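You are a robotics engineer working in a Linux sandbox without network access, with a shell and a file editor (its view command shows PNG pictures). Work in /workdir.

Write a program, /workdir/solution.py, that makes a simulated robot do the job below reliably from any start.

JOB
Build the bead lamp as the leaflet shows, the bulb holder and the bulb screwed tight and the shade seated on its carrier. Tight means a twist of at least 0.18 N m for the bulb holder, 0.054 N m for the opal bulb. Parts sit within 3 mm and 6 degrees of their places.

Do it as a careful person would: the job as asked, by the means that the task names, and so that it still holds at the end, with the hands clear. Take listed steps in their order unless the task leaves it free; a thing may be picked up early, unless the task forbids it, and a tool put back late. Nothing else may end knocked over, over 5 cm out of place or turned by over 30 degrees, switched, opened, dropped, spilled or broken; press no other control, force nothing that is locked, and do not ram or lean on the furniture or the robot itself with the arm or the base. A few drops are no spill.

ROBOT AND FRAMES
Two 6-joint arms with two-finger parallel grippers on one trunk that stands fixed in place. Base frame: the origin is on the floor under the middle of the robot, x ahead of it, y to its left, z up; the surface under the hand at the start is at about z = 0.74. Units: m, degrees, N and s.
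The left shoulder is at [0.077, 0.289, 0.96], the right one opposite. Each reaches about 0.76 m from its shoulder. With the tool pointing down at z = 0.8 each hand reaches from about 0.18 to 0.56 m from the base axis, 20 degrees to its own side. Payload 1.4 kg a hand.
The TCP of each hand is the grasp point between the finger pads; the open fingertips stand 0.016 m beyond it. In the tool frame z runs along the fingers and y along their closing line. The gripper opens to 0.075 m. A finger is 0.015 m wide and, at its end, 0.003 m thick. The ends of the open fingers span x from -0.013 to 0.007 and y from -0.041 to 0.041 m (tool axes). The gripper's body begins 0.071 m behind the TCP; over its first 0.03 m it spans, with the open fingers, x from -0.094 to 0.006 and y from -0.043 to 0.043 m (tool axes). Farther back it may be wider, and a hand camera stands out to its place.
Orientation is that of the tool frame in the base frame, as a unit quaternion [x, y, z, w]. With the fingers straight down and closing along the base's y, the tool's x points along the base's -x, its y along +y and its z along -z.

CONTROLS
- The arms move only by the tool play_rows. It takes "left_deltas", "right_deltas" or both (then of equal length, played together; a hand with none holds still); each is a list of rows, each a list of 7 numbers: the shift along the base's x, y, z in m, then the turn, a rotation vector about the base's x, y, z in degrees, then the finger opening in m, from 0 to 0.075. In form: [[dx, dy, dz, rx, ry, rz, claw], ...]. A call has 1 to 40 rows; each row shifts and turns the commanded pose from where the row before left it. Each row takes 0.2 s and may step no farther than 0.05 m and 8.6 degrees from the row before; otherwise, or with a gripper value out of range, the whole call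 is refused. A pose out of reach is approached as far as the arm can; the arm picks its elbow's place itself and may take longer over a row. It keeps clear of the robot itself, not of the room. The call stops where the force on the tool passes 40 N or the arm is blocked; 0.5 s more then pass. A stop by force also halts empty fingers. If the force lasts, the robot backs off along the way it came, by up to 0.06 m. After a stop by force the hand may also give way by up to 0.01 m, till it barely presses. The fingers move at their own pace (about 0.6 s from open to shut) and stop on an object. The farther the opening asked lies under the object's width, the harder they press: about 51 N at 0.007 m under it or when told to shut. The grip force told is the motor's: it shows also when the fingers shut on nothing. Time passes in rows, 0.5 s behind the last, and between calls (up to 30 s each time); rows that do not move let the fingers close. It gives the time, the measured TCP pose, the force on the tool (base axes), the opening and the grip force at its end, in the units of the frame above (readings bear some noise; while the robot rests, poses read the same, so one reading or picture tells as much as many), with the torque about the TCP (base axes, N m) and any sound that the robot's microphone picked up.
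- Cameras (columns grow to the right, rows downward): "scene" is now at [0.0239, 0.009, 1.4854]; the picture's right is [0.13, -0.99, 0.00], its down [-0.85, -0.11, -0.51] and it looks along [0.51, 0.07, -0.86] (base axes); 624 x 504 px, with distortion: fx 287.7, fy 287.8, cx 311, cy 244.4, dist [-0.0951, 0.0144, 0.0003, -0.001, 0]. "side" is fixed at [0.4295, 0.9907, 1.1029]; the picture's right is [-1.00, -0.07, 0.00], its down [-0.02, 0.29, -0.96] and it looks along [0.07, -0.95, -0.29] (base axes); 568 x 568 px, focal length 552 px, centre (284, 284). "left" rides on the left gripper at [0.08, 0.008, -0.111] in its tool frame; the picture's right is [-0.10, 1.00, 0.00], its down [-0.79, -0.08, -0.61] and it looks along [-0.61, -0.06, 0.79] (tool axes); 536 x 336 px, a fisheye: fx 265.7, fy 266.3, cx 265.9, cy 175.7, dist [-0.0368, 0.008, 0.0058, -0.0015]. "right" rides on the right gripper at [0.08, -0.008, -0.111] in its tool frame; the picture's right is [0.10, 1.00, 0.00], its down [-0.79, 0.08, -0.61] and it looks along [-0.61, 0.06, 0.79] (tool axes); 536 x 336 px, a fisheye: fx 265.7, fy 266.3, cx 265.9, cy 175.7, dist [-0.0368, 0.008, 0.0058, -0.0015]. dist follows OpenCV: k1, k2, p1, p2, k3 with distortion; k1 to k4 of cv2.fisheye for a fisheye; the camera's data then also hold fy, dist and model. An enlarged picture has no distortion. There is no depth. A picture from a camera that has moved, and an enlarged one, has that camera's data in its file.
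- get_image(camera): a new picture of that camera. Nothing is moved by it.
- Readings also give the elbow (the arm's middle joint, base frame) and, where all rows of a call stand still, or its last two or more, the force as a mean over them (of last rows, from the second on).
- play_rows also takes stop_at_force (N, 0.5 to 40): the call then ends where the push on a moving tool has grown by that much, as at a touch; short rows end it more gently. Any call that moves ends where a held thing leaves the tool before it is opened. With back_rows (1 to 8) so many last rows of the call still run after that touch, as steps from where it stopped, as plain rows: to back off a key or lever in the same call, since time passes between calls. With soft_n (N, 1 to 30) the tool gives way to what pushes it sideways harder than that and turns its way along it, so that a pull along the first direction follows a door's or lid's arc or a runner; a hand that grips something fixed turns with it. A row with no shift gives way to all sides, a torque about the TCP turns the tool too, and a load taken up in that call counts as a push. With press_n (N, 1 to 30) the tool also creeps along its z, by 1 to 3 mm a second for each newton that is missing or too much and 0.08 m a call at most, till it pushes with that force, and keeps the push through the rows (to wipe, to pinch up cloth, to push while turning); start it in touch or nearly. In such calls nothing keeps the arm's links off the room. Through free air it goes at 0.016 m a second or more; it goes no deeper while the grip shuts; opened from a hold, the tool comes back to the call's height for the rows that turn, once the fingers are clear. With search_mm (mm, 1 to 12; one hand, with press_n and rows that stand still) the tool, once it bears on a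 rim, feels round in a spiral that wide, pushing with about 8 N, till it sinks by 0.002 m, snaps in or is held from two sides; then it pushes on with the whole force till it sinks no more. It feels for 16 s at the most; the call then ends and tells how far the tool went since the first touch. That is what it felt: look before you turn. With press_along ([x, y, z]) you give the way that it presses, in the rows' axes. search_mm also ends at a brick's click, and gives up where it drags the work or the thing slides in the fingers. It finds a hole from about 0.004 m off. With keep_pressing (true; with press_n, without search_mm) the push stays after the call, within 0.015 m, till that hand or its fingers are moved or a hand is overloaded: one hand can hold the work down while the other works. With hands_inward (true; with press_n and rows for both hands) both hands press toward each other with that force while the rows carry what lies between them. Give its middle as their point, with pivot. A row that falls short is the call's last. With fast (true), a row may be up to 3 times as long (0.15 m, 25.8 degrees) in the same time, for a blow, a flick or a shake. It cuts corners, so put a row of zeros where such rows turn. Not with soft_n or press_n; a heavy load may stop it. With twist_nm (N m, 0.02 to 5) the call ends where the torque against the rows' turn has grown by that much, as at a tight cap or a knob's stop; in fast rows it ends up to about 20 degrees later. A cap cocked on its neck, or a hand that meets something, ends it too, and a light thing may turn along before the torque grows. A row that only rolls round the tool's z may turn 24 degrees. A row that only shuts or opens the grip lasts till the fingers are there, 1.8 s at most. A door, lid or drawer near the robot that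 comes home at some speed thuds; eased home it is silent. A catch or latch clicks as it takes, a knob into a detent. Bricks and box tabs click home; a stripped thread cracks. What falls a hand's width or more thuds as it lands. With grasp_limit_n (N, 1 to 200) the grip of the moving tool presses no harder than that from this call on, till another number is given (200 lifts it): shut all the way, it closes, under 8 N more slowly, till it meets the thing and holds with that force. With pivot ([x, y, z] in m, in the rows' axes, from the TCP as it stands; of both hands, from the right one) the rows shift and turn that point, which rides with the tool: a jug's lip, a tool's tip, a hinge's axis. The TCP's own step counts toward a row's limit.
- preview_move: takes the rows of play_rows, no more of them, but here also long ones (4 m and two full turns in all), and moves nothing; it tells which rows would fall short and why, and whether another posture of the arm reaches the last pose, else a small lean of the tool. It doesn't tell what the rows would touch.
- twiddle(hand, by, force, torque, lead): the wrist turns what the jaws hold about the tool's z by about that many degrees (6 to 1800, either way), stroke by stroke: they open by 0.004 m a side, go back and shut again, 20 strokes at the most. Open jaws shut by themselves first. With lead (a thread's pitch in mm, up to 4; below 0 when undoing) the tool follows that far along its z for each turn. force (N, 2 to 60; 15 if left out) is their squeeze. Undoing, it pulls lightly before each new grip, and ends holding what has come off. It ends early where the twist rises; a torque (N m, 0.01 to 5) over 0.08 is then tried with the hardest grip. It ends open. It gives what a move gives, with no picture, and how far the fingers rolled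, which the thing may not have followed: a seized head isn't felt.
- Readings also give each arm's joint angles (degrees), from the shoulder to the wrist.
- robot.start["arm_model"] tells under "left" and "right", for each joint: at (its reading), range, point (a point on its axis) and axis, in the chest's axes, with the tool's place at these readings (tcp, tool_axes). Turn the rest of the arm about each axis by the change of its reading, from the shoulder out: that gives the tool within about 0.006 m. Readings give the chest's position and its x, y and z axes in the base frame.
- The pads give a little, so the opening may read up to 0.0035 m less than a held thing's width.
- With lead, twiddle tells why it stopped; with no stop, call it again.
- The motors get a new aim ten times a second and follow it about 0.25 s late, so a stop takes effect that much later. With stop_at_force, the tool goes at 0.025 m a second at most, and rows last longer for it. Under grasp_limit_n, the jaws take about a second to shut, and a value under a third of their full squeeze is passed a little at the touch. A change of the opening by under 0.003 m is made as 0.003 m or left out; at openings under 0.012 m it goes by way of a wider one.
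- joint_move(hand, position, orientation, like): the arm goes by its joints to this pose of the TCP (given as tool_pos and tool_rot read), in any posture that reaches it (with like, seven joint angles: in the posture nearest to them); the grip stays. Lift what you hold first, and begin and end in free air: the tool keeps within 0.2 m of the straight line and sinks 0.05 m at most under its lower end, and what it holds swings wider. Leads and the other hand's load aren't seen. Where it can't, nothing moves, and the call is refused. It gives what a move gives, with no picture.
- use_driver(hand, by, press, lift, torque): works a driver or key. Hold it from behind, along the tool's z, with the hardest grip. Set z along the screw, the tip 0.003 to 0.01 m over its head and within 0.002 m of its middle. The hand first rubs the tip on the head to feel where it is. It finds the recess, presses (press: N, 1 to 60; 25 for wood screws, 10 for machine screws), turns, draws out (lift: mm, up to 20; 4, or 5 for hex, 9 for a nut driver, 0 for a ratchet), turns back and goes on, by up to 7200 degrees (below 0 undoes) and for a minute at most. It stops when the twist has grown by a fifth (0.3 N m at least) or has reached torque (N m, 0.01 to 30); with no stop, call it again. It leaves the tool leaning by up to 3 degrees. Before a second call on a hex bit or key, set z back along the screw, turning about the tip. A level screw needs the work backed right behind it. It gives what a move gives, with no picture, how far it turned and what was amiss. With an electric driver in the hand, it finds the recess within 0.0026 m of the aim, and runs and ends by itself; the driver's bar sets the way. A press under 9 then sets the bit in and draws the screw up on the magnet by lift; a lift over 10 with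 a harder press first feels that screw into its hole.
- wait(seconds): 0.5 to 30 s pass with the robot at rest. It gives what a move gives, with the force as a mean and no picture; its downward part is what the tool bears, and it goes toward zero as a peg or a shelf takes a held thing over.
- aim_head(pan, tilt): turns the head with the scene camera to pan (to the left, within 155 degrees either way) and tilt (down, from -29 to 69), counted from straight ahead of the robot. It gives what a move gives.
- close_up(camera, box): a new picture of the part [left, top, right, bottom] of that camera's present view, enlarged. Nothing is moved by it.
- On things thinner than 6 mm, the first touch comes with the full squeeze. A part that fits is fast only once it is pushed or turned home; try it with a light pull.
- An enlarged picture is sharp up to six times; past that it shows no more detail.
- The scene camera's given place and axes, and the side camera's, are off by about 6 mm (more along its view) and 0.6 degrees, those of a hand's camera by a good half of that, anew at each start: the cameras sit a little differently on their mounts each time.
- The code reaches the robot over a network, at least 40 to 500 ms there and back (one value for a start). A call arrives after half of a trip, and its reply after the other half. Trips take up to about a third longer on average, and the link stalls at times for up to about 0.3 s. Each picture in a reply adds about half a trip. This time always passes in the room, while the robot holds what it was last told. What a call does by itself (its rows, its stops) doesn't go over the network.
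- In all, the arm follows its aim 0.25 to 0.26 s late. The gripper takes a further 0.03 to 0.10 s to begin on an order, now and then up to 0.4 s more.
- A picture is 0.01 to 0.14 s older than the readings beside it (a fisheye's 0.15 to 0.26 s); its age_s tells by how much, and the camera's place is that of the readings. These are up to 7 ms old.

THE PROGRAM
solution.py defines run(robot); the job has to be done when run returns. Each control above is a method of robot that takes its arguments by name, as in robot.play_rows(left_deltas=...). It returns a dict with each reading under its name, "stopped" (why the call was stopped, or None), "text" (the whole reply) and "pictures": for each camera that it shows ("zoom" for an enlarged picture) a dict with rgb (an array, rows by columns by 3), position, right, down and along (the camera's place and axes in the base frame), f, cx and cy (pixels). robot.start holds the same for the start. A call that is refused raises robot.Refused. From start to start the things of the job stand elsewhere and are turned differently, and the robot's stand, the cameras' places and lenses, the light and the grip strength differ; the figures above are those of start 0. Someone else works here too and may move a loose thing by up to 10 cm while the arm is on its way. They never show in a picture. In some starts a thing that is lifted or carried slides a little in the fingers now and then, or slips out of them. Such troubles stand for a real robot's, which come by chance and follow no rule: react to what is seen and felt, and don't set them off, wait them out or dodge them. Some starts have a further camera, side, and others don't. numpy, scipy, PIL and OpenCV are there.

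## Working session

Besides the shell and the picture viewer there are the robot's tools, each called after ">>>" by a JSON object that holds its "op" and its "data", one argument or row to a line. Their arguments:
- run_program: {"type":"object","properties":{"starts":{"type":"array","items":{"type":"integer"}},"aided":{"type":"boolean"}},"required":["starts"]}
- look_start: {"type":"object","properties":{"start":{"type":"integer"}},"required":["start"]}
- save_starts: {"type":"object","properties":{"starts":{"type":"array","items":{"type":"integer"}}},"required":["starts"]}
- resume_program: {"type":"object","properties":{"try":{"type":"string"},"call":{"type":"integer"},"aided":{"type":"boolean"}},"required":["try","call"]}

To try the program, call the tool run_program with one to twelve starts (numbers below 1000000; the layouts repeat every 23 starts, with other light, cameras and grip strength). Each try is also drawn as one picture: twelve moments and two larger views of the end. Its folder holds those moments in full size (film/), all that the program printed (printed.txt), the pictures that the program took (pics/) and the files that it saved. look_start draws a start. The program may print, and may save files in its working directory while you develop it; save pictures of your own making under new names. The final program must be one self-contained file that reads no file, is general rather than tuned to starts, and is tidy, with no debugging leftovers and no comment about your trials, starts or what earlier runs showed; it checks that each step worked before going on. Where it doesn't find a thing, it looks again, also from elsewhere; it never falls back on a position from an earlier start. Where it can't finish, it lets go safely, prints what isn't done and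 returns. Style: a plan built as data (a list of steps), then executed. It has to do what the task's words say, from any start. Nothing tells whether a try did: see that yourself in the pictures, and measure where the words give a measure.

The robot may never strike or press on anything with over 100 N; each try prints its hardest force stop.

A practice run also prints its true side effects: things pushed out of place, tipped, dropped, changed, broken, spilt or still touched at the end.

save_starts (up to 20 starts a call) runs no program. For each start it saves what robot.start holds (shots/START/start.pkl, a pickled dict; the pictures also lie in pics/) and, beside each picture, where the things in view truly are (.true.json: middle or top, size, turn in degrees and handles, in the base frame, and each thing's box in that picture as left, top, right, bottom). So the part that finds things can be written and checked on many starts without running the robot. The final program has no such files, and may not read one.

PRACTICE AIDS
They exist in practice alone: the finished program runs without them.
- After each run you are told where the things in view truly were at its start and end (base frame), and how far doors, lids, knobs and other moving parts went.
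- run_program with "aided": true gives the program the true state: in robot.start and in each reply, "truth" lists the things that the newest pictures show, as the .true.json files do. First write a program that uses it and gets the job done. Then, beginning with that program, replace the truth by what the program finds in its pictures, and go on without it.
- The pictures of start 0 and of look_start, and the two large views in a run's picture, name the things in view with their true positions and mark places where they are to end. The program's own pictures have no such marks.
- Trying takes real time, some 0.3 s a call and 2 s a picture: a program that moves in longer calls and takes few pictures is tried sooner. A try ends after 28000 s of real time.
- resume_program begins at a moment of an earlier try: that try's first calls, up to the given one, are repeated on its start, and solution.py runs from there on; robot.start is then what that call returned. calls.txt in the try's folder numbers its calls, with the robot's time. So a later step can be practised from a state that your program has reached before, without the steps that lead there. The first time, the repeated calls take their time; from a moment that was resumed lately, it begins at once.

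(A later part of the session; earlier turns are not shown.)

```bash
cd /workdir; cat src/e_arm.py src/f_room.py
```

```text
from d_fit import *

UPPER_ARM, FOREARM, WRIST = np.array([0, 0, 0.264]), np.array([0.245, 0, 0.06]), np.array([0.074, 0, 0])
TOOL = np.array([0.044, 0, 0.1663])
TOOL_AXES = np.array([[0, 0, 1], [0, 1, 0], [-1, 0, 0.0]])
LOWEST, HIGHEST = np.radians([[-110, -60, -66, -85, -76, -114], [110, 112, 76, 85, 76, 114]])
FRICTION = np.radians([0.22, 0.58, 0.38, 0.33, 0.42, 0.42])
STIFFNESS = np.array([80, 80, 80, 9, 10, 10.0])
OPEN = 0.075


def chain(q):
    """Tool poses for joint angles q, with a point on and the direction of each joint's axis.

    All is counted from the point of the first axis that lies level with the shoulder."""
    R1 = about(UP, q[..., 0])
    R2, R3, R4 = (R1 @ about(Y, q[..., 1:k].sum(-1)) for k in (2, 3, 4))
    R5 = R4 @ about(UP, q[..., 4])
    R = R5 @ about(X, q[..., 5]) @ TOOL_AXES
    shoulder = 0.02 * R1[..., 0]
    elbow = shoulder + R2 @ UPPER_ARM
    cuff = elbow + R3 @ FOREARM
    wrist = cuff + R4 @ WRIST
    points = np.stack([0 * wrist, shoulder, elbow, cuff, wrist, wrist], -2)
    axes = np.stack([R1[..., 2], R1[..., 1], R1[..., 1], R1[..., 1], R4[..., 2], R5[..., 0]], -2)
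    return pose(R, wrist + R @ TOOL), points, axes


def joints(T):
    """The joint angles of tool poses; those out of reach come with a straight elbow."""
    wrist = T[..., :3, 3] - T[..., :3, :3] @ TOOL
    q1 = np.arctan2(wrist[..., 1], wrist[..., 0])
    Q = about(UP, -q1) @ T[..., :3, :3] @ TOOL_AXES.T
    pitch = np.arctan2(-Q[..., 2, 0], Q[..., 0, 0])
    out = np.hypot(wrist[..., 0], wrist[..., 1]) - 0.02 - WRIST[0] * np.cos(pitch)
    up = wrist[..., 2] + WRIST[0] * np.sin(pitch)
    a, b = UPPER_ARM[2], np.linalg.norm(FOREARM)
    bend = np.arccos(np.clip((out * out + up * up - a * a - b * b) / (2 * a * b), -1, 1))
    q2 = np.arctan2(out, up) - np.arctan2(b * np.sin(bend), a + b * np.cos(bend))
    q3 = bend - math.atan2(FOREARM[0], FOREARM[2])
    return np.stack([q1, q2, q3, pitch - q2 - q3, np.arcsin(np.clip(Q[..., 1, 0], -1, 1)),
                     np.arctan2(-Q[..., 1, 2], Q[..., 1, 1])], -1)


def levers(q):
    """The lever (m) of the hand's weight about each joint."""
    T, points, axes = chain(q)
    middle = T[..., :3, 3] + T[..., :3, :3] @ [-0.03, 0, -0.085]
    return (np.cross(middle[..., None, :] - points, -UP) * axes).sum(-1)


class Calibration:
    """A Kalman filter for how an arm truly stands against what its motors read.

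    Its rows: the base's and the tool's misplacement, and for each joint an offset,
    a sag under weight, a backlash, and a rest that holds only near the last look."""

    SPREAD = np.array([[0.009, 0.009, 0.007, 0.015, 0.02, 0.015],
                       [0.0015, 0.0015, 0.0015, 0.007, 0.007, 0.007],
                       np.radians([1.5, 1.5, 1.5, 1.8, 1.8, 3.0]),
                       np.radians([0.0, 2.0, 2.0, 3.0, 3.0, 3.0]),
                       np.radians([0.1, 0.05, 0.05, 0.06, 0.08, 0.1]),
                       np.radians([0.1, 0.1, 0.12, 0.18, 0.18, 0.2])])

    def __init__(self, origin):
        self.origin, self.strain = origin, 1.0
        self.x = np.zeros((6, 6))
        self.x[4, 0] = -math.radians(0.2)
        self.P = np.diag(self.SPREAD.ravel() ** 2)

    @property
    def base(self):
        return self.origin @ pose(rot(self.x[0, 3:]), self.x[0, :3])

    @property
    def tool(self):
        return pose(rot(self.x[1, 3:]), self.x[1, :3])

    def errors(self, q, sense):
        """How far the links stand from the motors, which last turned in this sense."""
        return self.x[2] + self.x[3] * levers(q) + self.x[4] * sense + self.x[5]

    def angles(self, motors, sense):
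        return motors + self.errors(motors + self.errors(motors, sense), sense)

    def forward(self, q):
        return self.base @ chain(q)[0] @ self.tool

    def inverse(self, T):
        return joints(inv(self.base) @ T @ inv(self.tool))

    def rates(self, q, sense):
        """How the tool shifts and turns with each of the filter's values."""
        T, points, axes = chain(q)
        turns = np.r_[np.cross(axes, T[:3, 3] - points).T, axes.T]
        base = np.eye(6)
        base[:3, 3:] = np.cross(np.eye(3), T[:3, 3]).T
        H = np.hstack([base, np.kron(np.eye(2), T[:3, :3]), turns, turns * levers(q), turns * sense, turns])
        return np.kron(np.eye(2), self.base[:3, :3]) @ H

    def age(self, travel):
        """Let the local rest fade as the joints travel so many radians."""
        keep = np.ones((6, 6))
        keep[5] = math.exp(-travel / 0.5 - 0.03)
        self.x *= keep
        keep = keep.ravel()
        self.P = self.P * np.outer(keep, keep) + np.diag((1 - keep ** 2) * (self.strain * self.SPREAD.ravel()) ** 2)

    def burden(self, heavy):
        """Put the bending under a heavy load down to the local rest, or forget it again."""
        self.strain = 5.0 if heavy else 1.0
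        self.age(np.inf)

    def doubt(self, motors, sense):
        H = self.rates(self.angles(motors, sense), sense)
        return H @ self.P @ H.T

    def learn(self, motors, sense, T, cov):
        """Take in that the tool was seen at T, with this remaining covariance."""
        H = self.rates(self.angles(motors, sense), sense)
        S = H @ self.P @ H.T
        K = self.P @ H.T @ np.linalg.inv(S)
        for _ in range(3):
            self.x += (K @ gap(self.forward(self.angles(motors, sense)), T)).reshape(6, 6)
        self.P = self.P - K @ (S - cov) @ K.T


def finger_pieces(opening):
    """The gripper in tool axes: sections (z, x from, x to, thickness) in mm."""
    sections = [(16.9, -5.8, 3.1, 0.1), (13, -12.2, 6.7, 0.2), (-28, -39.3, 8.4, 10),
                (-46, -60, 8.4, 17.7), (-54, -94, 8.4, 21), (-71, -94, 8.4, 26)]
    pieces = [prism([(-94, -71), (8, -71), (8, -101), (-94, -101)], -45, 45, None),
              prism([(-80, -101), (-8, -101), (-8, -220), (-80, -220)], -38, 38, None)]
    for side in (1, -1):
        for part, colour in ((sections[:3], "robot"), (sections[2:4], "robot"), (sections[3:], None)):
            points = [[x, side * (500 * opening + 0.9 + y), z] for z, low, high, thick in part
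                      for x, y in ((low, 0), (high, 0), (high, thick), (low, 2.5))]
            pieces.append(Piece(np.array(points) / 1000, colour))
    return pieces


class Arm:
    """One arm: where it truly is, what it holds, and its moves."""

    def __init__(self, robot, side):
        start = robot.start
        self.robot, self.side = robot, side
        chest = pose(Rotation.from_matrix(np.array(start["chest axes"]).T).as_matrix(), start["chest position"])
        points = start["arm_model"][side]["point"]
        self.origin = chest @ pose(p=[points[0][0], points[0][1], points[1][2]])
        self.model = Calibration(self.origin)
        self.read(start)
        self.command, self.sense, self.bias = self.motors.copy(), np.zeros(6), np.zeros(6)
        self.claw, self.push = OPEN, np.zeros(6)
        self.mount = inv(self.reading) @ View(start["pictures"][side]).T
        self.held, self.grip, self.width = None, None, 0.0
        self.tone = None

    def read(self, reply):
        self.reading = pose(Rotation.from_quat(reply[self.side + "_tool_rot"]).as_matrix(),
                            reply[self.side + "_tool_pos"])
        self.motors = joints(inv(self.origin) @ self.reading)
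        self.opening, self.twist = reply[self.side + "_opening"], reply[self.side + "_moment"][2]

    @property
    def q(self):
        return self.model.angles(self.motors, self.sense)

    @property
    def T(self):
        return self.model.forward(self.q)

    def solve(self, T):
        """Joint angles for tool poses, and the room (radians) that they leave to the joints' ends."""
        q = self.model.inverse(T)
        motors = q - self.model.x[2]
        return q, np.minimum(motors - LOWEST, HIGHEST - motors).min(-1)

    def nearest(self, T):
        """Joint angles within the joints' ranges that take the TCP to these poses, the tool leaning if it must."""
        low, high = LOWEST + self.model.x[2] + 0.02, HIGHEST + self.model.x[2] - 0.02
        q, goal = np.clip(self.model.inverse(T), low, high), inv(self.model.base) @ T @ inv(self.model.tool)
        for _ in range(4):
            now, points, axes = chain(q)
            J = np.concatenate([np.cross(axes, now[..., None, :3, 3] - points), 0.03 * axes], -1)
            J *= ((q > low) & (q < high))[..., None]
            turn = rotvec(goal[..., :3, :3] @ np.swapaxes(now[..., :3, :3], -1, -2))
            miss = np.concatenate([goal[..., :3, 3] - now[..., :3, 3], 0.03 * turn], -1)
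            step = np.linalg.solve(J @ np.swapaxes(J, -1, -2) + 1e-4 * np.eye(6), J @ miss[..., None])
            q = np.clip(q + step[..., 0], low, high)
        return q

    @property
    def hand(self):
        return Thing("hand", finger_pieces(self.opening), self.T)

    @property
    def links(self):
        points = apply(self.model.base, chain(self.q)[1][:5])
        cube = 0.05 * np.array(list(itertools.product((-1, 1), repeat=3)))
        return Thing("links", [Piece(np.vstack([a + cube, b + cube]), None) for a, b in zip(points, points[1:])])

    def carry(self):
        if self.held is not None:
            self.held.T = self.T @ self.grip

    def square_grip(self):
        """Set the held part midway between the pads and, unless they hold a globe, square to their closing line."""
        if self.held is not None:
            globe, axis = self.held.name == "bulb", self.grip[:3, 2]
            point = apply(self.grip, (GLOBE if globe else -self.grip[:3, 3] @ axis) * UP)
            R = np.eye(3) if globe else turn_onto(axis, unit(axis * [1, 0, 1]))
            self.grip = shifted(turned(self.grip, R, point), -point[1] * Y)
            self.carry()

    def play(self, commands, rest=0, **options):
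        """Send the motors through these angles, then stand for rest rows. Gives why it stopped."""
        commands = np.vstack([self.command] + list(commands))
        commands = np.vstack([commands] + [commands[-1]] * rest)
        T, rows = self.origin @ chain(commands)[0], []
        for A, B in zip(T, T[1:]):
            step = gap(A, B) * [1, 1, 1, 180 / np.pi, 180 / np.pi, 180 / np.pi]
            parts = int(max(np.linalg.norm(step[:3]) / 0.049, np.linalg.norm(step[3:]) / 8.5)) + 1
            rows += [np.r_[step / parts, self.claw].round(6)] * parts
        before, stopped = self.motors, None
        for part in np.array_split(rows, math.ceil(len(rows) / 40)):
            reply = self.robot.play_rows(**{self.side + "_deltas": part.tolist()}, **options)
            self.read(reply)
            stopped = reply["stopped"]
            if stopped:
                break
        self.command = self.motors if stopped else commands[-1]
        self.model.age(np.abs(self.motors - before).max())
        self.carry()
        if self.held is not None and (self.opening < self.width - 0.008 or "left the tool" in (stopped or "")):
            thing, self.held = self.held, None
            raise Trouble("the %s slipped out of the fingers" % thing.name)
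        return stopped

    def jacobian(self, q, point=None):
        """How a point of the tool (the TCP if none) shifts and the tool turns with each joint."""
        T, points, axes = chain(q)
        point = T[:3, 3] if point is None else apply(inv(self.model.base), point)
        return np.kron(np.eye(2), self.model.base[:3, :3]) @ np.r_[np.cross(axes, point - points).T, axes.T]

    def follow(self, path, pace=1.0, push=None, free=True, rest=1, **options):
        """Move along a path of true joint angles, leading the motors by their friction and backlash.

        push is the force and torque that the tool comes to exert on the way. In free
        air the motors' lag at the end is noted, to be allowed for in the next move."""
        path = np.vstack([self.q, path])
        T = chain(path)[0]
        rows = np.max([np.linalg.norm(np.diff(T[:, :3, 3], axis=0), axis=1) / 0.036,
                       np.linalg.norm(rotvec(T[1:, :3, :3] @ np.swapaxes(T[:-1, :3, :3], 1, 2)), axis=1) / 0.1,
                       np.abs(np.diff(path, axis=0)).max(1) / 0.11], 0) / pace
        rows = np.r_[0, np.cumsum(rows + 1e-9)]
        old, new = self.push, self.push if push is None else np.r_[push, np.zeros(6 - len(push))]
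        count = int(max(rows[-1], np.linalg.norm(new - old) / 1.5))
        steps = np.ones(count + 1) if count < 2 else np.r_[0.5, np.ones(count), 0.5]
        times = np.cumsum(steps) / steps.sum()
        lag = self.command - self.motors - self.bias - old @ self.jacobian(path[0]) / STIFFNESS
        resting = (np.abs(lag) < 1.6 * FRICTION) & (old == new).all()
        aim, commands = path[0], []
        for time in times:
            q = np.array([np.interp(time * rows[-1], rows, path[:, j]) for j in range(6)])
            moves = (q - aim) * self.sense > np.where(resting, 0.0005, 0)
            moves |= np.abs(q - aim) > 0.0022
            resting &= ~moves
            self.sense, aim = np.where(moves, np.sign(q - aim), self.sense), np.where(moves, q, aim)
            lead = FRICTION * self.sense + (old + time * (new - old)) @ self.jacobian(q) / STIFFNESS
            commands.append(np.where(resting, self.command, aim - self.model.errors(aim, self.sense) + self.bias + lead))
        self.push = new
        stopped = self.play(commands, rest, **options)
        if free and not stopped:
            error = self.command - self.motors - lead - self.bias
            bias = self.bias + np.where(resting, 0, error - np.clip(error / 2, -0.0025, 0.0025))
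            self.bias = np.clip(bias, -0.02, 0.02)
            if np.abs(path[-1] - path[0]).max() > 0.3:
                self.command = self.command - (bias - self.bias)
        return stopped

    def move(self, T, pace=0.5, **options):
        """Move the tool straight to a pose."""
        q, spare = self.solve(line(self.T, T, 12)[1:])
        if spare.min() < -0.045:
            raise Trouble("a place is out of the %s arm's reach" % self.side)
        return self.follow(q, pace, **options)

    def back_off(self, by):
        self.follow(self.nearest(line(self.T, backed(self.T, by), 6)[1:]), 0.5, np.zeros(3), rest=2)

    def settle(self, T, within=0.0007, point=None):
        """Bring a point of the tool over its place at pose T. Each joint that moves adds
        an error of its own, so as few as will do are moved."""
        weights = np.array([1, 1, 0.3, 0.04, 0.04, 0.015])
        point = pose(p=np.zeros(3) if point is None else apply(inv(self.T), point))
        for _ in range(5):
            q, now = self.q, self.T @ point
            miss = weights * gap(now, T @ point)
            if np.linalg.norm(miss) < within:
                break
            if np.linalg.norm(miss) > 0.005:
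                self.move(T, 0.4)
                continue
            J = weights[:, None] * self.jacobian(q, now[:3, 3])
            best, step = 0.8 * miss @ miss, None
            for used in itertools.product((0, 1), repeat=6):
                noise = (J * used * 0.3 * (FRICTION + 0.003)) ** 2
                dq = np.linalg.solve((J * used).T @ (J * used) + 1e-5 * np.eye(6), (J * used).T @ miss)
                expected = ((miss - J @ dq) ** 2).sum() + noise.sum()
                if expected < best:
                    best, step = expected, dq
            if step is None:
                break
            self.follow([q + step], 0.3)

    def set_claw(self, opening, force=None):
        self.claw = float(np.clip(opening, 0, OPEN))
        return self.play([], 1, **({"grasp_limit_n": force} if force else {}))
from e_arm import *

READY = np.radians([0, -15, -15, 80, 0, 0])
PARKED = {"left": np.radians([55, -15, 22, 80, 0, 0]), "right": np.radians([-40, -15, 22, 80, 0, 0])}


def hand_balls(opening):
    """Balls (x, y, z, radius) in tool axes that cover a hand with the room it should keep."""
    finger = [(-5, 1, 15.5, 2.5), (2.5, 1, 15.5, 2.5), (-11.5, 1.5, 12, 2.5), (5.5, 1.5, 12, 2.5), (-3, 2, 4, 3),
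              (-19, 2.5, 0, 4), (5, 3, -2, 4.5), (-30, 3, -14, 5), (-11, 4, -14, 6), (3, 5, -17, 7), (-42, 4, -28, 6),
              (-19, 6, -32, 8), (1, 8, -34, 9), (-56, 6, -44, 8), (-28, 9, -50, 11), (0, 13, -52, 12),
              (-73, 6, -53, 8), (-89, 3, -57, 7), (-89, 16, -57, 7), (-40, 15, -62, 12), (-2, 17, -66, 13)]
    balls = [(x, side * (500 * opening + y), z, r) for x, y, z, r in finger for side in (1, -1)]
    balls += [(x, y, -82, 16) for x in np.linspace(-83, -4, 5) for y in np.linspace(-34, 34, 4)]
    balls += [(x, y, -72, 5) for x in (-93, 5) for y in (-42, -14, 14, 42)]
    balls += [(-44, y, -105, 40) for y in (-25, 25)] + [(-44, 0, -135, 45), (-44, 0, -170, 52)]
    balls += [(x, 0, -122, 19) for x in (10, 35, 60)] + [(89, y, -122, 24) for y in (-9, 9)]
    return np.array(balls) / 1000


def arm_balls(arm, q, opening):
    """Centres and radii of the balls that cover an arm in each of these postures."""
    T, points, _ = chain(q)
    hand = hand_balls(opening)
    links = [points[:, i] + t * (points[:, i + 1] - points[:, i])
             for i, t in ((1, 0.7), (2, 0), (2, 0.25), (2, 0.5), (2, 0.75), (3, 0), (3, 0.5))]
    centres = np.concatenate([apply(T @ arm.model.tool, hand[:, :3]), np.stack(links, 1)], 1)
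    return apply(arm.model.base, centres), np.r_[hand[:, 3], [0.055] * len(links)]


class Room:
    """What stands where, and the arms' ways through it."""

    def __init__(self, robot):
        self.robot = robot
        self.arms = [Arm(robot, side) for side in ("right", "left")]
        self.things, self.lamp = {}, []
        self.fixtures = [Thing("trunk", [prism([(-200, 600), (165, 600), (165, 895), (-200, 895)], -420, 420, None),
                                         prism([(-200, 895), (30, 895), (30, 1600), (-200, 1600)], -60, 60, None)])]
        self.front, self.head, self.site = 0.3, None, None
        self.random = np.random.default_rng(0)

    def other(self, arm):
        return self.arms[arm is self.arms[0]]

    def bearer(self, thing):
        return next((arm for arm in self.arms if arm.held is thing), None)

    def square_up(self):
        """Set the things flat on the table, and the lamp's parts on its axis: those that only slide, on their seats."""
        for thing in self.standing():
            if thing not in self.lamp[1:]:
                axis = thing.axis if abs(thing.axis[2]) < 0.98 else np.sign(thing.axis[2]) * UP
                thing.T = grounded(thing, straightened(thing, axis, thing.at(0)))
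        for thing in self.lamp[1:]:
            if thing.name != "shade":
                level = thing.level if thing.name in SCREWED else LEVELS[thing.name][2]
                thing.T = straightened(thing, UP, self.lamp[0].at(level))
        for arm in self.arms:
            arm.square_grip()

    def standing(self):
        """The things that no hand holds."""
        return [t for t in self.things.values() if self.bearer(t) is None]

    def clearance(self, arm, q, opening, load=None, things=None, floor=0.0):
        """The free room (m) round an arm in each posture. A load is a thing with its pose in tool axes.

        The table counts as that much farther off as floor says."""
        centres, radii = arm_balls(arm, q, opening)
        if load is not None:
            thing, grip = load
            centres = np.concatenate([centres, apply(arm.model.forward(q) @ grip, thing.dots)], 1)
            radii = np.r_[radii, np.zeros(len(thing.dots))]
        points = centres.reshape(-1, 3)
        free = np.minimum(points[:, 2] - TABLE + floor, 0.72 - np.abs(points[:, 1] - 0.07))
        low, high = points.min(0) - 0.1, points.max(0) + 0.1
        if things is None:
            things = [thing for thing in self.things.values() if thing is not arm.held]
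        for thing in things + self.fixtures:
            if (thing.centre + thing.radius > low).all() and (thing.centre - thing.radius < high).all():
                free = np.minimum(free, thing.distance(points, 0.1))
        return (free.reshape(len(q), -1) - radii).min(1)

    def apart(self, arm, q, posture=None):
        """How far an arm in each posture stays from the other arm, as it stands or in the given posture."""
        other = self.other(arm)
        mine, a = arm_balls(arm, q, arm.opening)
        theirs, b = arm_balls(other, (other.q if posture is None else posture)[None], other.opening)
        mine, a, theirs, b = mine[:, a > 0.011], a[a > 0.011], theirs[0, b > 0.011], b[b > 0.011]
        return (np.linalg.norm(mine[:, :, None] - theirs, axis=3) - a[:, None] - b).min((1, 2))

    def raised(self, arm, q, rise):
        T = arm.model.forward(q)
        out = (T[:3, 3] - arm.origin[:3, 3]) * [1, 1, 0]
        pull = np.clip(np.linalg.norm(out) - 0.38, -rise / 3, rise / 2)
        return np.clip(arm.solve(shifted(T, rise * UP - pull * unit(out)))[0], LOWEST + 0.06, HIGHEST - 0.06)

    def ways(self, arm, start, goal):
        """Lists of postures by way of which an arm might go, the simplest first."""
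        yield [start, goal]
        for rise in (0.05, 0.1, 0.16, 0.24):
            a, b = self.raised(arm, start, rise), self.raised(arm, goal, rise)
            yield [start, self.raised(arm, (start + goal) / 2, rise), goal]
            yield [start, a, goal]
            yield [start, b, goal]
            yield [start, a, b, goal]
        a, b = (np.r_[q[0], READY[1:4], q[4:]] for q in (start, goal))
        yield [start, a, b, goal]
        for _ in range(60):
            via = [self.raised(arm, q, self.random.uniform(0, 0.25)) + self.random.normal(0, 0.2, 6) for q in (start, goal)]
            yield [start, *np.clip(via, LOWEST + 0.06, HIGHEST - 0.06), goal]

    def route(self, arm, goal, upright=False):
        """A clear path of postures from where an arm is to the goal, or None."""
        load = None if arm.held is None else (arm.held, arm.grip)
        best, best_score = None, -1.0
        for way in self.ways(arm, arm.q, goal):
            path = np.vstack([np.linspace(a, b, int(np.abs(b - a).max() / 0.05) + 2) for a, b in zip(way, way[1:])])
            T = arm.model.forward(path)
            free = np.minimum(self.clearance(arm, path, arm.opening, load), self.apart(arm, path) - 0.02)
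            ends = [min(0.7 * free[k], free[k] - 0.003) + 0.2 * np.linalg.norm(T[:, :3, 3] - T[k, :3, 3], axis=1)
                    for k in (0, -1)]
            score = (free - np.minimum(np.minimum(*ends), 0.028)).min()
            if upright:
                score = min(score, ((T @ arm.grip)[:, 2, 2].min() - 0.975) / 4)
            if score > best_score and free.min() > min(0.004, free[0] - 0.003, max(free[-1], 0.0) - 0.003):
                best, best_score = path, score
            if best_score >= 0:
                break
        return best

    def travel(self, arm, goal, pace=1.0, upright=False):
        """Take an arm to a posture, round whatever is in its way."""
        path = self.route(arm, goal, upright)
        if path is None:
            raise Trouble("the %s arm has no clear way" % arm.side)
        stopped = arm.follow(path, pace)
        if stopped:
            raise Trouble("the %s arm was stopped on its way: %s" % (arm.side, stopped))

    def park(self, arm):
        if np.abs(arm.q - PARKED[arm.side]).max() > 0.15:
            self.travel(arm, PARKED[arm.side])
```

```bash
cd /workdir; cat src/h_scene.py src/i_grasp.py src/j_plan.py
```

```text
from g_look import *


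def scene_view(robot):
    """One sharp picture of the table, put together from enlarged parts of the head camera's view."""
    whole = View(robot.get_image(camera="scene")["pictures"]["scene"])
    region = np.array([[x, y, z] for x in (0.14, 0.84) for y in (-0.6, 0.72) for z in (TABLE, TABLE + 0.13)])
    uv = whole.project(region)
    size = [whole.width, whole.height]
    low, high = np.clip(uv.min(0), 0, size), np.clip(uv.max(0), 0, size)
    counts = np.ceil((high - low) / np.multiply(size, 0.36)).astype(int)
    zooms = []
    for cell in itertools.product(*map(range, counts)):
        box = np.r_[low + (high - low) * cell / counts - 6, low + (high - low) * np.add(cell, 1) / counts + 6]
        zooms.append(zoom_of(robot, whole, np.clip(box, 0, size + size)))
    focal = 850.0
    corners = np.array([(np.array([[0, 0], [z.width, z.height]]) - z.centre) / z.f for z in zooms]) * focal
    centre = -corners[:, 0].min(0)
    shape = tuple(int(v) for v in corners[:, 1].max(0) + centre)
    total, weight = np.zeros(shape[::-1] + (3,), np.float32), np.full(shape[::-1], 1e-6, np.float32)
    for zoom in zooms:
        k = focal / zoom.f
        M = np.c_[k * np.eye(2), centre - k * zoom.centre]
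        ramps = [np.minimum(np.arange(n), np.arange(n)[::-1]).clip(0, 20) for n in (zoom.height, zoom.width)]
        share = cv2.warpAffine(np.outer(*ramps).astype(np.float32), M, shape)
        gain = np.exp(-zoom.table @ np.linalg.inv(TONES)).astype(np.float32)
        total += cv2.warpAffine((zoom.rgb + np.float32(12)) * gain, M, shape) * share[..., None]
        weight += share
    R = whole.T[:3, :3]
    return View(dict(rgb=np.clip(total / weight[..., None] - 12, 0, 255), position=whole.T[:3, 3], right=R[:, 0],
                     down=R[:, 1], along=R[:, 2], f=focal, cx=centre[0] + 0.5, cy=centre[1] + 0.5))


GRID = np.stack(np.meshgrid(np.arange(0.12, 0.96, 0.002), np.arange(-0.6, 0.76, 0.002), indexing="ij"), -1)
# How a thing is spotted: a colour, the height on its axis and the radius (m) of a patch
# of that colour, and the tilts (degrees) at which the thing can rest on the table.
PATCHES = {
    "foot": ("foot", 0.0185, 0.06, [0]),
    "shade": ("rope", 0.03, 0.06, [0, 111.3]),
    "blue": ("blue", 0.019, 0.027, [0, 90]),
    "red": ("red", 0.0145, 0.021, [0, 90]),
    "green": ("green", 0.012, 0.018, [0, 90]),
    "block": ("walnut", 0.016, 0.028, [0]),
    "bulb": ("opal", GLOBE, 0.02, [71, 102]),
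    "cream": ("cream", 0.0165, 0.024, [0, 90]),
    "holder": ("black", 0.0275, 0.012, [90, 0, 180]),
    "carrier": ("brass", 0.008, 0.013, [0]),
}


def top_view(view, height):
    """The tones that a view shows on a level plane so far over the table, and where it shows any."""
    P = apply(inv(view.T), np.dstack([GRID, np.full(GRID.shape[:2], TABLE + height)]))
    uv = view.pixels(P)
    return view.tones(sample(view.image, uv)), view.inside(uv, 2) & (P[..., 2] > 0.04)


def find_front(view):
    """The x of the table's front edge."""
    tones, _ = top_view(view, 0.0)
    wood = (np.abs(tones) < [0.6, 0.1, 0.12]).all(2)[:, np.abs(GRID[0, :, 1] - 0.05) < 0.4].mean(1)
    steps = np.cumsum(np.where(GRID[:, 0, 0] < 0.4, wood - 0.4, 0))
    return GRID[steps.argmin(), 0, 0] + 0.012


def find_leaflet(view):
    """The room that the standing leaflet takes up, as a thing."""
    tones, _ = top_view(view, 0.0)
    paper = (ndimage.uniform_filter(tones[..., 1] + tones[..., 2], 3) < -0.2) & (tones[..., 0] > -0.2)
    paper = ndimage.uniform_filter(paper.astype(float), 5) > 0.4
    paper = ndimage.binary_opening(ndimage.binary_fill_holes(paper & (GRID[..., 0] > 0.35)), np.ones((9, 9)))
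    labels, count = ndimage.label(paper)
    sizes = ndimage.sum(paper, labels, range(1, count + 1))
    if count == 0 or sizes.max() < 3000:
        return []
    points = GRID[labels == 1 + sizes.argmax()]
    ways = about(UP, np.radians(np.arange(-40, 41)))[:, :2, :2]
    depths = np.einsum("pi,wi->wp", points, ways[:, :, 0])
    way = ways[np.argmin(np.percentile(depths, 12, axis=1) - np.percentile(depths, 1, axis=1))]
    local = points @ way
    front = np.percentile(local[:, 0], 1) - 0.008
    low, high = np.percentile(local[local[:, 0] < front + 0.035, 1], [0.5, 99.5])
    piece = prism([(0, 0), (180, 0), (90, 280), (40, 280)], 1000 * low - 10, 1000 * high + 10, None)
    R = np.eye(3)
    R[:2, :2] = way
    return [Thing("leaflet", [piece], pose(R, R[:, 0] * front + TABLE * UP))]


def rests(name, tilt, step=6):
    """Poses of a thing that rests at a tilt with its patch over the origin, one for each heading."""
    R = about(Y, math.radians(tilt))
    lowest = min((piece.points @ R[2]).min() for piece in SHAPES[name])
    T = pose(R, [-R[0, 2] * PATCHES[name][1], 0, TABLE - lowest])
    span = 90 if name in ("carrier", "block") else 1 if tilt % 180 == 0 else 360
    return pose(about(UP, np.radians(np.arange(0, span, step)))) @ T


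def patches(room, view, hiding, colour, level, radius):
    """The likeliest places on the table under a round patch of colour at a level."""
    tones, shown = top_view(view, level - TABLE)
    reach = int(radius / 0.002 * 1.7)
    x, y = np.mgrid[-reach:reach + 1, -reach:reach + 1] * 0.002 / radius
    apart, sector = np.hypot(x, y), np.round(np.arctan2(y, x) * 2 / np.pi) % 4
    parts = [apart < 0.9] + [(apart > 1.25) & (apart < 1.7) & (sector == k) for k in range(4)]
    inner, *outer = (np.float32(part / part.sum()) for part in parts)
    contrast = np.array([cv2.filter2D(tones, -1, inner - part) for part in outer])
    contrast = contrast[..., 0].clip(0) if colour in ("cream", "opal") else np.linalg.norm(contrast, axis=3)
    contrast = np.sort(contrast, 0)[:2].mean(0)
    score = cv2.filter2D(likeness(tones, colour), -1, inner) * contrast / (contrast + 0.3)
    score *= shown & (GRID[..., 0] > room.front - 0.01) & (GRID[..., 0] < 0.86)
    peaks = np.flatnonzero((score == ndimage.maximum_filter(score, reach)) & (score > 0.08))
    places = GRID.reshape(-1, 2)[peaks[np.argsort(-score.flat[peaks])]]
    points = np.c_[places, np.full(len(places), level)]
    for thing in hiding:
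        points = points[~thing.hides(view.T[:3, 3], points, 0.015 if thing.name == "hand" else -0.001)]
    return points[:5] * [1, 1, 0]


def possible(thing, poses, others):
    """Those of the poses in which a thing is not inside another, and leans on one if its tilt needs that."""
    points = apply(poses, thing.dots).reshape(-1, 3)
    free = np.min([np.full(len(points), 0.06)] + [t.distance(points) for t in others], 0).reshape(len(poses), -1)
    leans = (poses[:, 2, 2] < 0) & (thing.name == "bulb")
    return poses[(free.min(1) > -0.008) & (~leans | (free[:, thing.dots[:, 2] < 0.017].min(1) < 0.004))]


def refine(view, thing, hiding, search, within=0.001):
    """Fit a thing on the table to a view whose place is known. Gives the share met and the points' number."""
    view = view.cut(apply(thing.T, thing.dots), 60)
    return fit([(view, thing)], [resting([thing], search)], hiding, search, (0.005, 0.004, 2 * within))[0]


def find(room, view, name, pieces=None, within=0.001):
    """Search a view for a thing that stands or lies on the table. Gives it, or None."""
    thing, best, best_share = Thing(name, pieces or SHAPES[name]), None, 0.55
    others = list(room.things.values())
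    hiding = others + room.fixtures[1:] + [arm.hand for arm in room.arms]
    colour, height, radius, tilts = PATCHES[name]
    rested = np.vstack([rests(name, tilt, 6 if name in ("bulb", "carrier") else 12) for tilt in tilts])
    search = 0.008 + 0.3 * radius
    places = patches(room, view, hiding, colour, apply(rested[0], height * UP)[2], radius)
    if name == "cream":
        places = np.vstack([patches(room, view, hiding, "hole", TABLE + 0.0315, 0.0055), places])
    for place in places:
        poses, results = possible(thing, shifted(rested, place), others), []
        if not len(poses):
            continue
        for thing.T in [poses[0], *ranked([view], thing, poses, hiding, search)[:3]]:
            usual = abs(thing.T[2, 2] - rested[0, 2, 2]) < 0.1
            share, count = refine(view, thing, hiding, search, within)
            results.append(((share - 0.5 + 0.08 * usual) * count if count else -np.inf, share, thing.T))
        _, share, T = max(results, key=lambda result: result[0])
        if share > best_share:
            best, best_share = Thing(name, thing.pieces, T), share + 0.1
        if share > 0.75:
            break
    return best


def first_survey(room, view):
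    """Find the table's edge and the leaflet, and correct the head camera's place by the large things' sizes."""
    room.front = find_front(view)
    room.fixtures += find_leaflet(view)
    found = [find(room, view, name, within=0.003) for name in ("foot", "shade", "block", "carrier")]
    found = [thing for thing in found if thing is not None]
    for _ in range(2 if found else 0):
        frees = [Free([view], view.T[:3, 3], spread(0.007, 0.6))] + [resting([thing], 0.05) for thing in found]
        fit([(view, thing) for thing in found], frees, found, reaches=(0.005, 0.003, 0.002))
    room.head = view.T


def take_stock(room, view):
    """Check in a view that the things are where they were, and search it for those that are not."""
    loose = [thing for thing in room.standing() if thing not in room.lamp]
    everything = list(room.things.values()) + [part for arm in room.arms for part in (arm.hand, arm.links)]
    for thing in loose:
        T = thing.T
        share, count = refine(view, thing, everything, 0.004)
        if count and share < (0.75 if thing.name == "bulb" else 0.6):
            del room.things[thing.name]
        elif np.linalg.norm(thing.T[:3, 3] - T[:3, 3]) < 0.003 + thing.doubt:
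            thing.T = T
    if room.lamp:
        foot = room.lamp[0]
        solid = [thing for thing in room.lamp if thing.name != "carrier"]
        lamp = Thing("foot", [piece.moved(inv(foot.T) @ t.T) for t in solid for piece in t.pieces], foot.T)
        if refine(view, lamp, [t for t in everything if t not in solid and t.name in room.things], 0.008)[0] < 0.5:
            members = {thing.name: room.things.pop(thing.name) for thing in room.lamp}
            lamp = find(room, view, "foot", lamp.pieces) or foot
            room.things.update(members)
        shift = (lamp.T[:3, 3] - foot.T[:3, 3]) * [1, 1, 0]
        if np.linalg.norm(shift) > 0.004:
            for thing in room.lamp:
                thing.T, foot.doubt = shifted(thing.T, shift), 0.003
    find_missing(room, view)


def find_missing(room, view):
    for name in PATCHES:
        if name not in room.things:
            thing = find(room, view, name)
            if thing is not None:
                room.things[name] = thing


def survey(room):
    """Take the empty hands out of the head camera's view and find all things that it shows."""
    for arm in room.arms:
        if arm.held is None:
            room.park(arm)
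    if room.head is None:
        room.robot.aim_head(pan=5, tilt=60)
    view = scene_view(room.robot)
    view.table = table_tone(view, room, room.standing())
    if room.head is None:
        first_survey(room, view)
    view.T = room.head
    take_stock(room, view)
    return view


def begin(room):
    """Find all things, and measure by them how the arms truly stood at the start."""
    eyes = [Eye(room, arm) for arm in room.arms]
    for eye in eyes:
        eye.find_mount()
        eye.arm.follow(np.linspace(eye.arm.q, np.r_[eye.arm.q[0], READY[1:]], 8)[1:])
    survey(room)
    match(room, eyes)
    for eye in eyes:
        eye.learn()
from h_scene import *

# Where a part is gripped: height on its axis, how far that lies beyond the TCP, width (m), force (N).
GRIPS = {
    "foot": (0.135, 0.0, 0.0097, 60),
    "blue": (0.019, 0.001, 0.0576, 25),
    "cream": (0.0165, 0.003, 0.0516, 25),
    "red": (0.0145, 0.005, 0.0456, 25),
    "green": (0.012, 0.0075, 0.0396, 25),
    "carrier": (0.010, 0.010, 0.026, 30),
    "holder": (0.028, 0.008, 0.0262, 30),
    "bulb": (GLOBE, 0.003, 0.0448, 12),
    "shade": (0.126, 0.003, 0.0534, 20),
}
LEANS = np.radians(np.arange(-135, 136, 3))
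SPINS = pose(about(UP, np.radians(np.arange(0, 360, 15))))
BACK = 0.07
STRETCHED = math.radians(-56)


def gape(name):
    """How wide the fingers open for a part."""
    return min(OPEN, GRIPS[name][2] + 0.028)


def clear_of(pieces, poses, opening):
    """Which of the tool poses, and the way into them, leave the hand clear of the pieces."""
    balls = hand_balls(opening)
    points = apply(np.array([poses, backed(poses, 0.02)]), balls[:, :3])
    free = Thing("part", pieces).distance(points.reshape(-1, 3)).reshape(points.shape[:-1]) - balls[:, 3]
    return free.min((0, 2)) > 0.001


@cache
def grasps(name):
    """Tool poses in a part's own axes, at all leans against its axis. The bulb's globe can be taken askew too."""
    height, depth, width, _ = GRIPS[name]
    poses = pose(about(Y, -LEANS) @ np.diag([-1.0, 1, -1]), height * UP) @ pose(p=[0.001, 0, -depth])
    if name == "carrier":
        poses = SPINS[3] @ poses
    if name == "bulb":
        ups = about(Y, np.radians([-71, 71]))[..., 2]
        askew = np.vstack([turned(poses[poses[:, :3, 2] @ up < -0.55][::2], about(up, turn), height * UP)
                           for up in ups for turn in np.radians([-54, -36, -18, 18, 36, 54])])
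        poses = np.vstack([poses, askew[clear_of(SHAPES[name][1:], askew, width)]])
    return poses[clear_of(SHAPES[name], poses, gape(name))]


def upright(T):
    return abs(T[2, 2]) > 0.9


def alike(name, T):
    """The poses in which a part looks as at T, and in which it can be gripped along its y."""
    if upright(T):
        poses = T @ (SPINS[::6] if name == "carrier" else SPINS)
    else:
        y = unit(np.cross(UP, T[:3, 2]))
        poses = pose(np.c_[np.cross(y, T[:3, 2]), y, T[:3, 2]], T[:3, 3]) @ SPINS[::12]
    if name in BEADS and not upright(T):
        poses = np.vstack([poses, poses @ pose(about(Y, np.pi), 2 * GRIPS[name][0] * UP)])
    return poses


def effort(room, arm, stages, opening, things, checked):
    """How awkward it is for an arm to pass through each series of tool poses; infinite if it cannot.

    stages has the series along its first axis; the first few (checked) must be clear of the things."""
    shape = stages.shape[1:-2]
    stages = stages.reshape(len(stages), -1, 4, 4)
    cost = np.full(stages.shape[1], np.inf)
    wrists = apply(stages[0], -TOOL[None])[:, 0] - arm.origin[:3, 3]
    near = np.linalg.norm(stages[0, :, :2, 3] - arm.origin[:2, 3], axis=1)
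    able = np.flatnonzero((near > 0.17) & (stages[0, :, 2, 2] < 0.1) & (np.linalg.norm(wrists, axis=1) < 0.61))
    if len(able):
        q, spare = arm.solve(stages[:, able])
        spare = np.minimum(spare, q[..., 2] - STRETCHED).min(0)
        keep = (spare > 0) & (np.ptp(q, axis=0).max(1) < 1.0)
        able, q, spare = able[keep], q[:, keep], spare[keep]
    if len(able):
        centres, radii = arm_balls(arm, q[0], opening)
        keep = (centres[..., 2] - radii).min(1) > TABLE
        able, q, spare = able[keep], q[:, keep], spare[keep]
    if len(able):
        free = np.min([room.clearance(arm, q[k], opening, things=things, floor=0.012) for k in range(checked)], 0)
        wrist = q[0, :, 4:] ** 2 @ [0.3, 0.15]
        cost[able] = np.where(free > 0.001, wrist + 0.14 / (spare + 0.04) + 150 * np.maximum(0.012 - free, 0)
                              + 10 * np.maximum(0.03 - free, 0) + 0.6 * (1 + stages[0, able, 2, 2]), np.inf)
    return cost.reshape(shape)


def around(room, thing):
    return [other for other in room.standing() if other is not thing]


def table_effort(room, arm, thing, poses, grips):
    """For each grip and each pose of a part on the table: the effort of taking or leaving it there."""
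    T = poses[None] @ grips[:, None]
    stages = np.array([T, backed(T, BACK / 2), backed(T, BACK), shifted(T, 0.03 * UP)])
    return effort(room, arm, stages, gape(thing.name), around(room, thing), 3)


def on_lamp(room, height):
    """The poses of a part at a height on the lamp's axis."""
    return pose(p=room.things["foot"].at(height)) @ SPINS


def lamp_effort(room, arm, thing, grips):
    """For each grip and each of a part's poses on the lamp: the effort of putting it there."""
    meet, leave, _ = LEVELS[thing.name]
    T = on_lamp(room, leave)[None] @ grips[:, None]
    over = shifted(T, (meet - leave + 0.02) * UP)
    stages = np.array([T, backed(T, 0.04), over, (T + over) / 2])
    return effort(room, arm, stages, gape(thing.name), around(room, thing), 2)
from i_grasp import *

HANDLING, CLEARING = 3.0, 1.5


def elbow_room(room, points, things):
    """How far places on the table lie from the things and from the table's edge."""
    free = [thing.distance(points + z * UP, 0.3) for thing in things + room.fixtures[1:] for z in (0.01, 0.15)]
    return np.min(free + [points[:, 0] - room.front + 0.015], 0)


def places(room, step):
    x, y = np.meshgrid(np.arange(room.front + 0.06, 0.56, step), np.arange(-0.44, 0.5, step))
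    return np.c_[x.ravel(), y.ravel(), np.full(x.size, TABLE)]


def stops(room, thing):
    """Where a part can be put down on its way: for each stop, the poses that are alike there."""
    points = places(room, 0.02)
    free = elbow_room(room, points, around(room, thing)) - thing.radius
    if room.site is not None and thing.name != "foot":
        free = np.minimum(free, np.linalg.norm(points - room.site, axis=1) - thing.radius - 0.11)
    shifts = []
    for aim in [(0.34, y) for y in (-0.32, -0.16, 0, 0.16, 0.32)] + [(0.44, y) for y in (-0.25, 0, 0.25)]:
        score = np.minimum(free, 0.07) - 0.25 * np.linalg.norm(points[:, :2] - aim, axis=1) - (free < 0.012)
        for shift in shifts:
            score -= np.linalg.norm(points[:, :2] - shift[:2], axis=1) < 0.06
        if score.max() > -0.5:
            shifts.append(points[score.argmax()] * [1, 1, 0])
    tilts = {"holder": (0, 90), "bulb": (71,)}.get(thing.name, (0,))
    poses = np.vstack([rests(thing.name, tilt, 30) for tilt in tilts])
    return [alike(thing.name, shifted(T, shift)) for shift in shifts for T in poses]


def stop_efforts(room, arm, thing, nodes, grips):
    """The least effort for each grip at each of the stops."""
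    cost = table_effort(room, arm, thing, np.vstack(nodes), grips)
    return np.minimum.reduceat(cost, np.cumsum([0] + [len(node) for node in nodes[:-1]]), axis=1)


class Way:
    """The cheapest way of a part to its goal, with stops on the table for a change of grip or hand.

    goal(arm, grips) gives the effort at the goal for each grip and each of the poses there."""

    def __init__(self, room, thing, goal):
        self.room, self.thing, self.goal = room, thing, goal
        self.grips = grasps(thing.name)
        self.ends = np.array([goal(arm, self.grips).min(1) for arm in room.arms])
        self.nodes, self.rest = [], np.zeros(0)

    def add_stops(self):
        """Work out the stops and the effort that remains from each."""
        self.nodes = stops(self.room, self.thing)
        if not self.nodes:
            return
        efforts = np.array([stop_efforts(self.room, arm, self.thing, self.nodes, self.grips) for arm in self.room.arms])
        for _ in range(4):
            self.rest = (efforts + self.ends[..., None]).min((0, 1)) + HANDLING
            self.ends = np.minimum(self.ends, (efforts + self.rest).min(2))

    def start(self):
        """The arm to take the part with, the part's pose, and the tool's pose in the part's axes."""
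        poses = alike(self.thing.name, self.thing.T)
        here = np.array([table_effort(self.room, arm, self.thing, poses, self.grips) for arm in self.room.arms])
        if (here.min(2) + self.ends).min() > here.min() + HANDLING + 1.5:
            self.add_stops()
        cost = here + self.ends[..., None]
        side, grip, spin = np.unravel_index(cost.argmin(), cost.shape)
        if not np.isfinite(cost.min()):
            raise Trouble("no hand can get the %s to its place" % self.thing.name)
        return self.room.arms[side], poses[spin], self.grips[grip]

    def onward(self, arm):
        """The pose at which the arm should put the part down, or None if it can take it to its goal."""
        grip = inv(arm.grip)
        direct = self.goal(arm, grip[None]).min()
        if direct > HANDLING + 3 and not self.nodes:
            self.add_stops()
        if self.nodes:
            poses, tilts = np.vstack(self.nodes), np.array([0, -3, 3, -7, 7])
            grips = np.array([turned(grip, about(grip[:3, 1], math.radians(a)), grip[:3, 3]) for a in tilts])
            cost = table_effort(self.room, arm, self.thing, poses, grips) + 0.3 * np.abs(tilts)[:, None]
            cost += np.repeat(self.rest, [len(node) for node in self.nodes])
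            tilt, stop = np.unravel_index(cost.argmin(), cost.shape)
            if cost.min() < direct:
                return poses[stop] @ grips[tilt] @ arm.grip
        if not np.isfinite(direct):
            raise Trouble("the %s lies badly in the fingers" % self.thing.name)
        return None


def watch_posture(room, arm, point, postures):
    """A posture from which an arm's camera sees a point from the side while the other arm passes the postures."""
    other = room.other(arm)
    bearing, rise, apart, lean = (a.ravel() for a in np.meshgrid(
        np.radians(np.arange(0, 360, 15)), np.radians([12, 22, 32]), [0.22, 0.26, 0.31], np.radians([10, 22, 34, 46])))
    R = about(UP, bearing) @ about(Y, -lean) @ np.diag([-1.0, 1, -1])
    rays = (about(UP, bearing) @ about(Y, rise))[..., 0]
    T = pose(R, point - apart[:, None] * rays - R @ arm.mount[:3, 3])
    loads = [] if other.held is None else other.model.forward(postures) @ other.grip
    things = room.standing() + [Thing("load", other.held.pieces, P) for P in loads]
    cost = effort(room, arm, T[None], OPEN, things, 1)
    able = np.flatnonzero(np.isfinite(cost))
    if not len(able):
        return None
    T, rays, q = T[able], rays[able], arm.solve(T[able])[0]
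    seen = apply(inv(T @ arm.mount), point[None])[:, 0]
    below = np.degrees(np.arctan2(seen[:, 1], seen[:, 2]))
    theirs = (other.model.forward(postures[0]) @ other.mount)[:3, 3] - point
    across = np.abs(np.cross(unit(rays * [1, 1, 0]), unit(theirs * [1, 1, 0]))[:, 2])
    free = np.min([room.apart(arm, q, p) for p in postures] + [room.clearance(arm, q, OPEN, None, things) + 0.01], 0)
    passing = np.min([room.apart(arm, q + t * (arm.q - q)) for t in (0.15, 0.3, 0.45)], 0)
    cost = cost[able] + 4 * (1 - across) + 12 * apart[able] + rise[able] + 0.2 * np.maximum(np.abs(below + 4) - 14, 0)
    cost += np.where(free < 0.03, np.inf, 60 * (0.06 - free).clip(0)) + 100 * (0.04 - passing).clip(0)
    cost += 0.3 * np.abs(q - arm.q).max(1)
    hiding = [Thing("hand", finger_pieces(other.opening), other.model.forward(postures[0]))]
    hiding += [thing for thing in room.standing() if thing not in room.lamp]
    for i in np.argsort(cost)[:min(40, np.isfinite(cost).sum())]:
        eye, front = (T[i] @ arm.mount)[:3, 3], point - 0.02 * rays[i] - [[0, 0, 0], [0, 0, 0.02]]
        if not any(thing.hides(eye, front, 0.002).any() for thing in hiding):
            return None if room.route(arm, q[i]) is None else q[i]
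    return None


def crowding(thing, points):
    """How much a thing would be in the way of a lamp at these places."""
    free = thing.distance(points + 0.01 * UP, 0.3)
    wish = 0.15 if thing.name in SCREWED else 0.12 if thing.name in ("shade", "leaflet") else 0.1
    return 30 * (wish - free).clip(0) + 1000 * (0.084 - free).clip(0)


def site_costs(room, points):
    """How ill places on the table suit the lamp, for the arms' reach and for what must be cleared away."""
    near, far = np.sort([np.linalg.norm(points[:, :2] - arm.origin[:2, 3], axis=1) for arm in room.arms], 0)
    cost = 40 * (near - 0.37).clip(0) + 300 * (near - 0.425).clip(0) + 100 * (0.25 - near).clip(0)
    cost += 25 * (far - 0.48).clip(0) + 500 * (room.front + 0.072 - points[:, 0]).clip(0)
    for thing in around(room, room.things["foot"]) + room.fixtures[1:]:
        cost += np.minimum(crowding(thing, points), CLEARING if thing.name in GRIPS else np.inf)
    return cost
```

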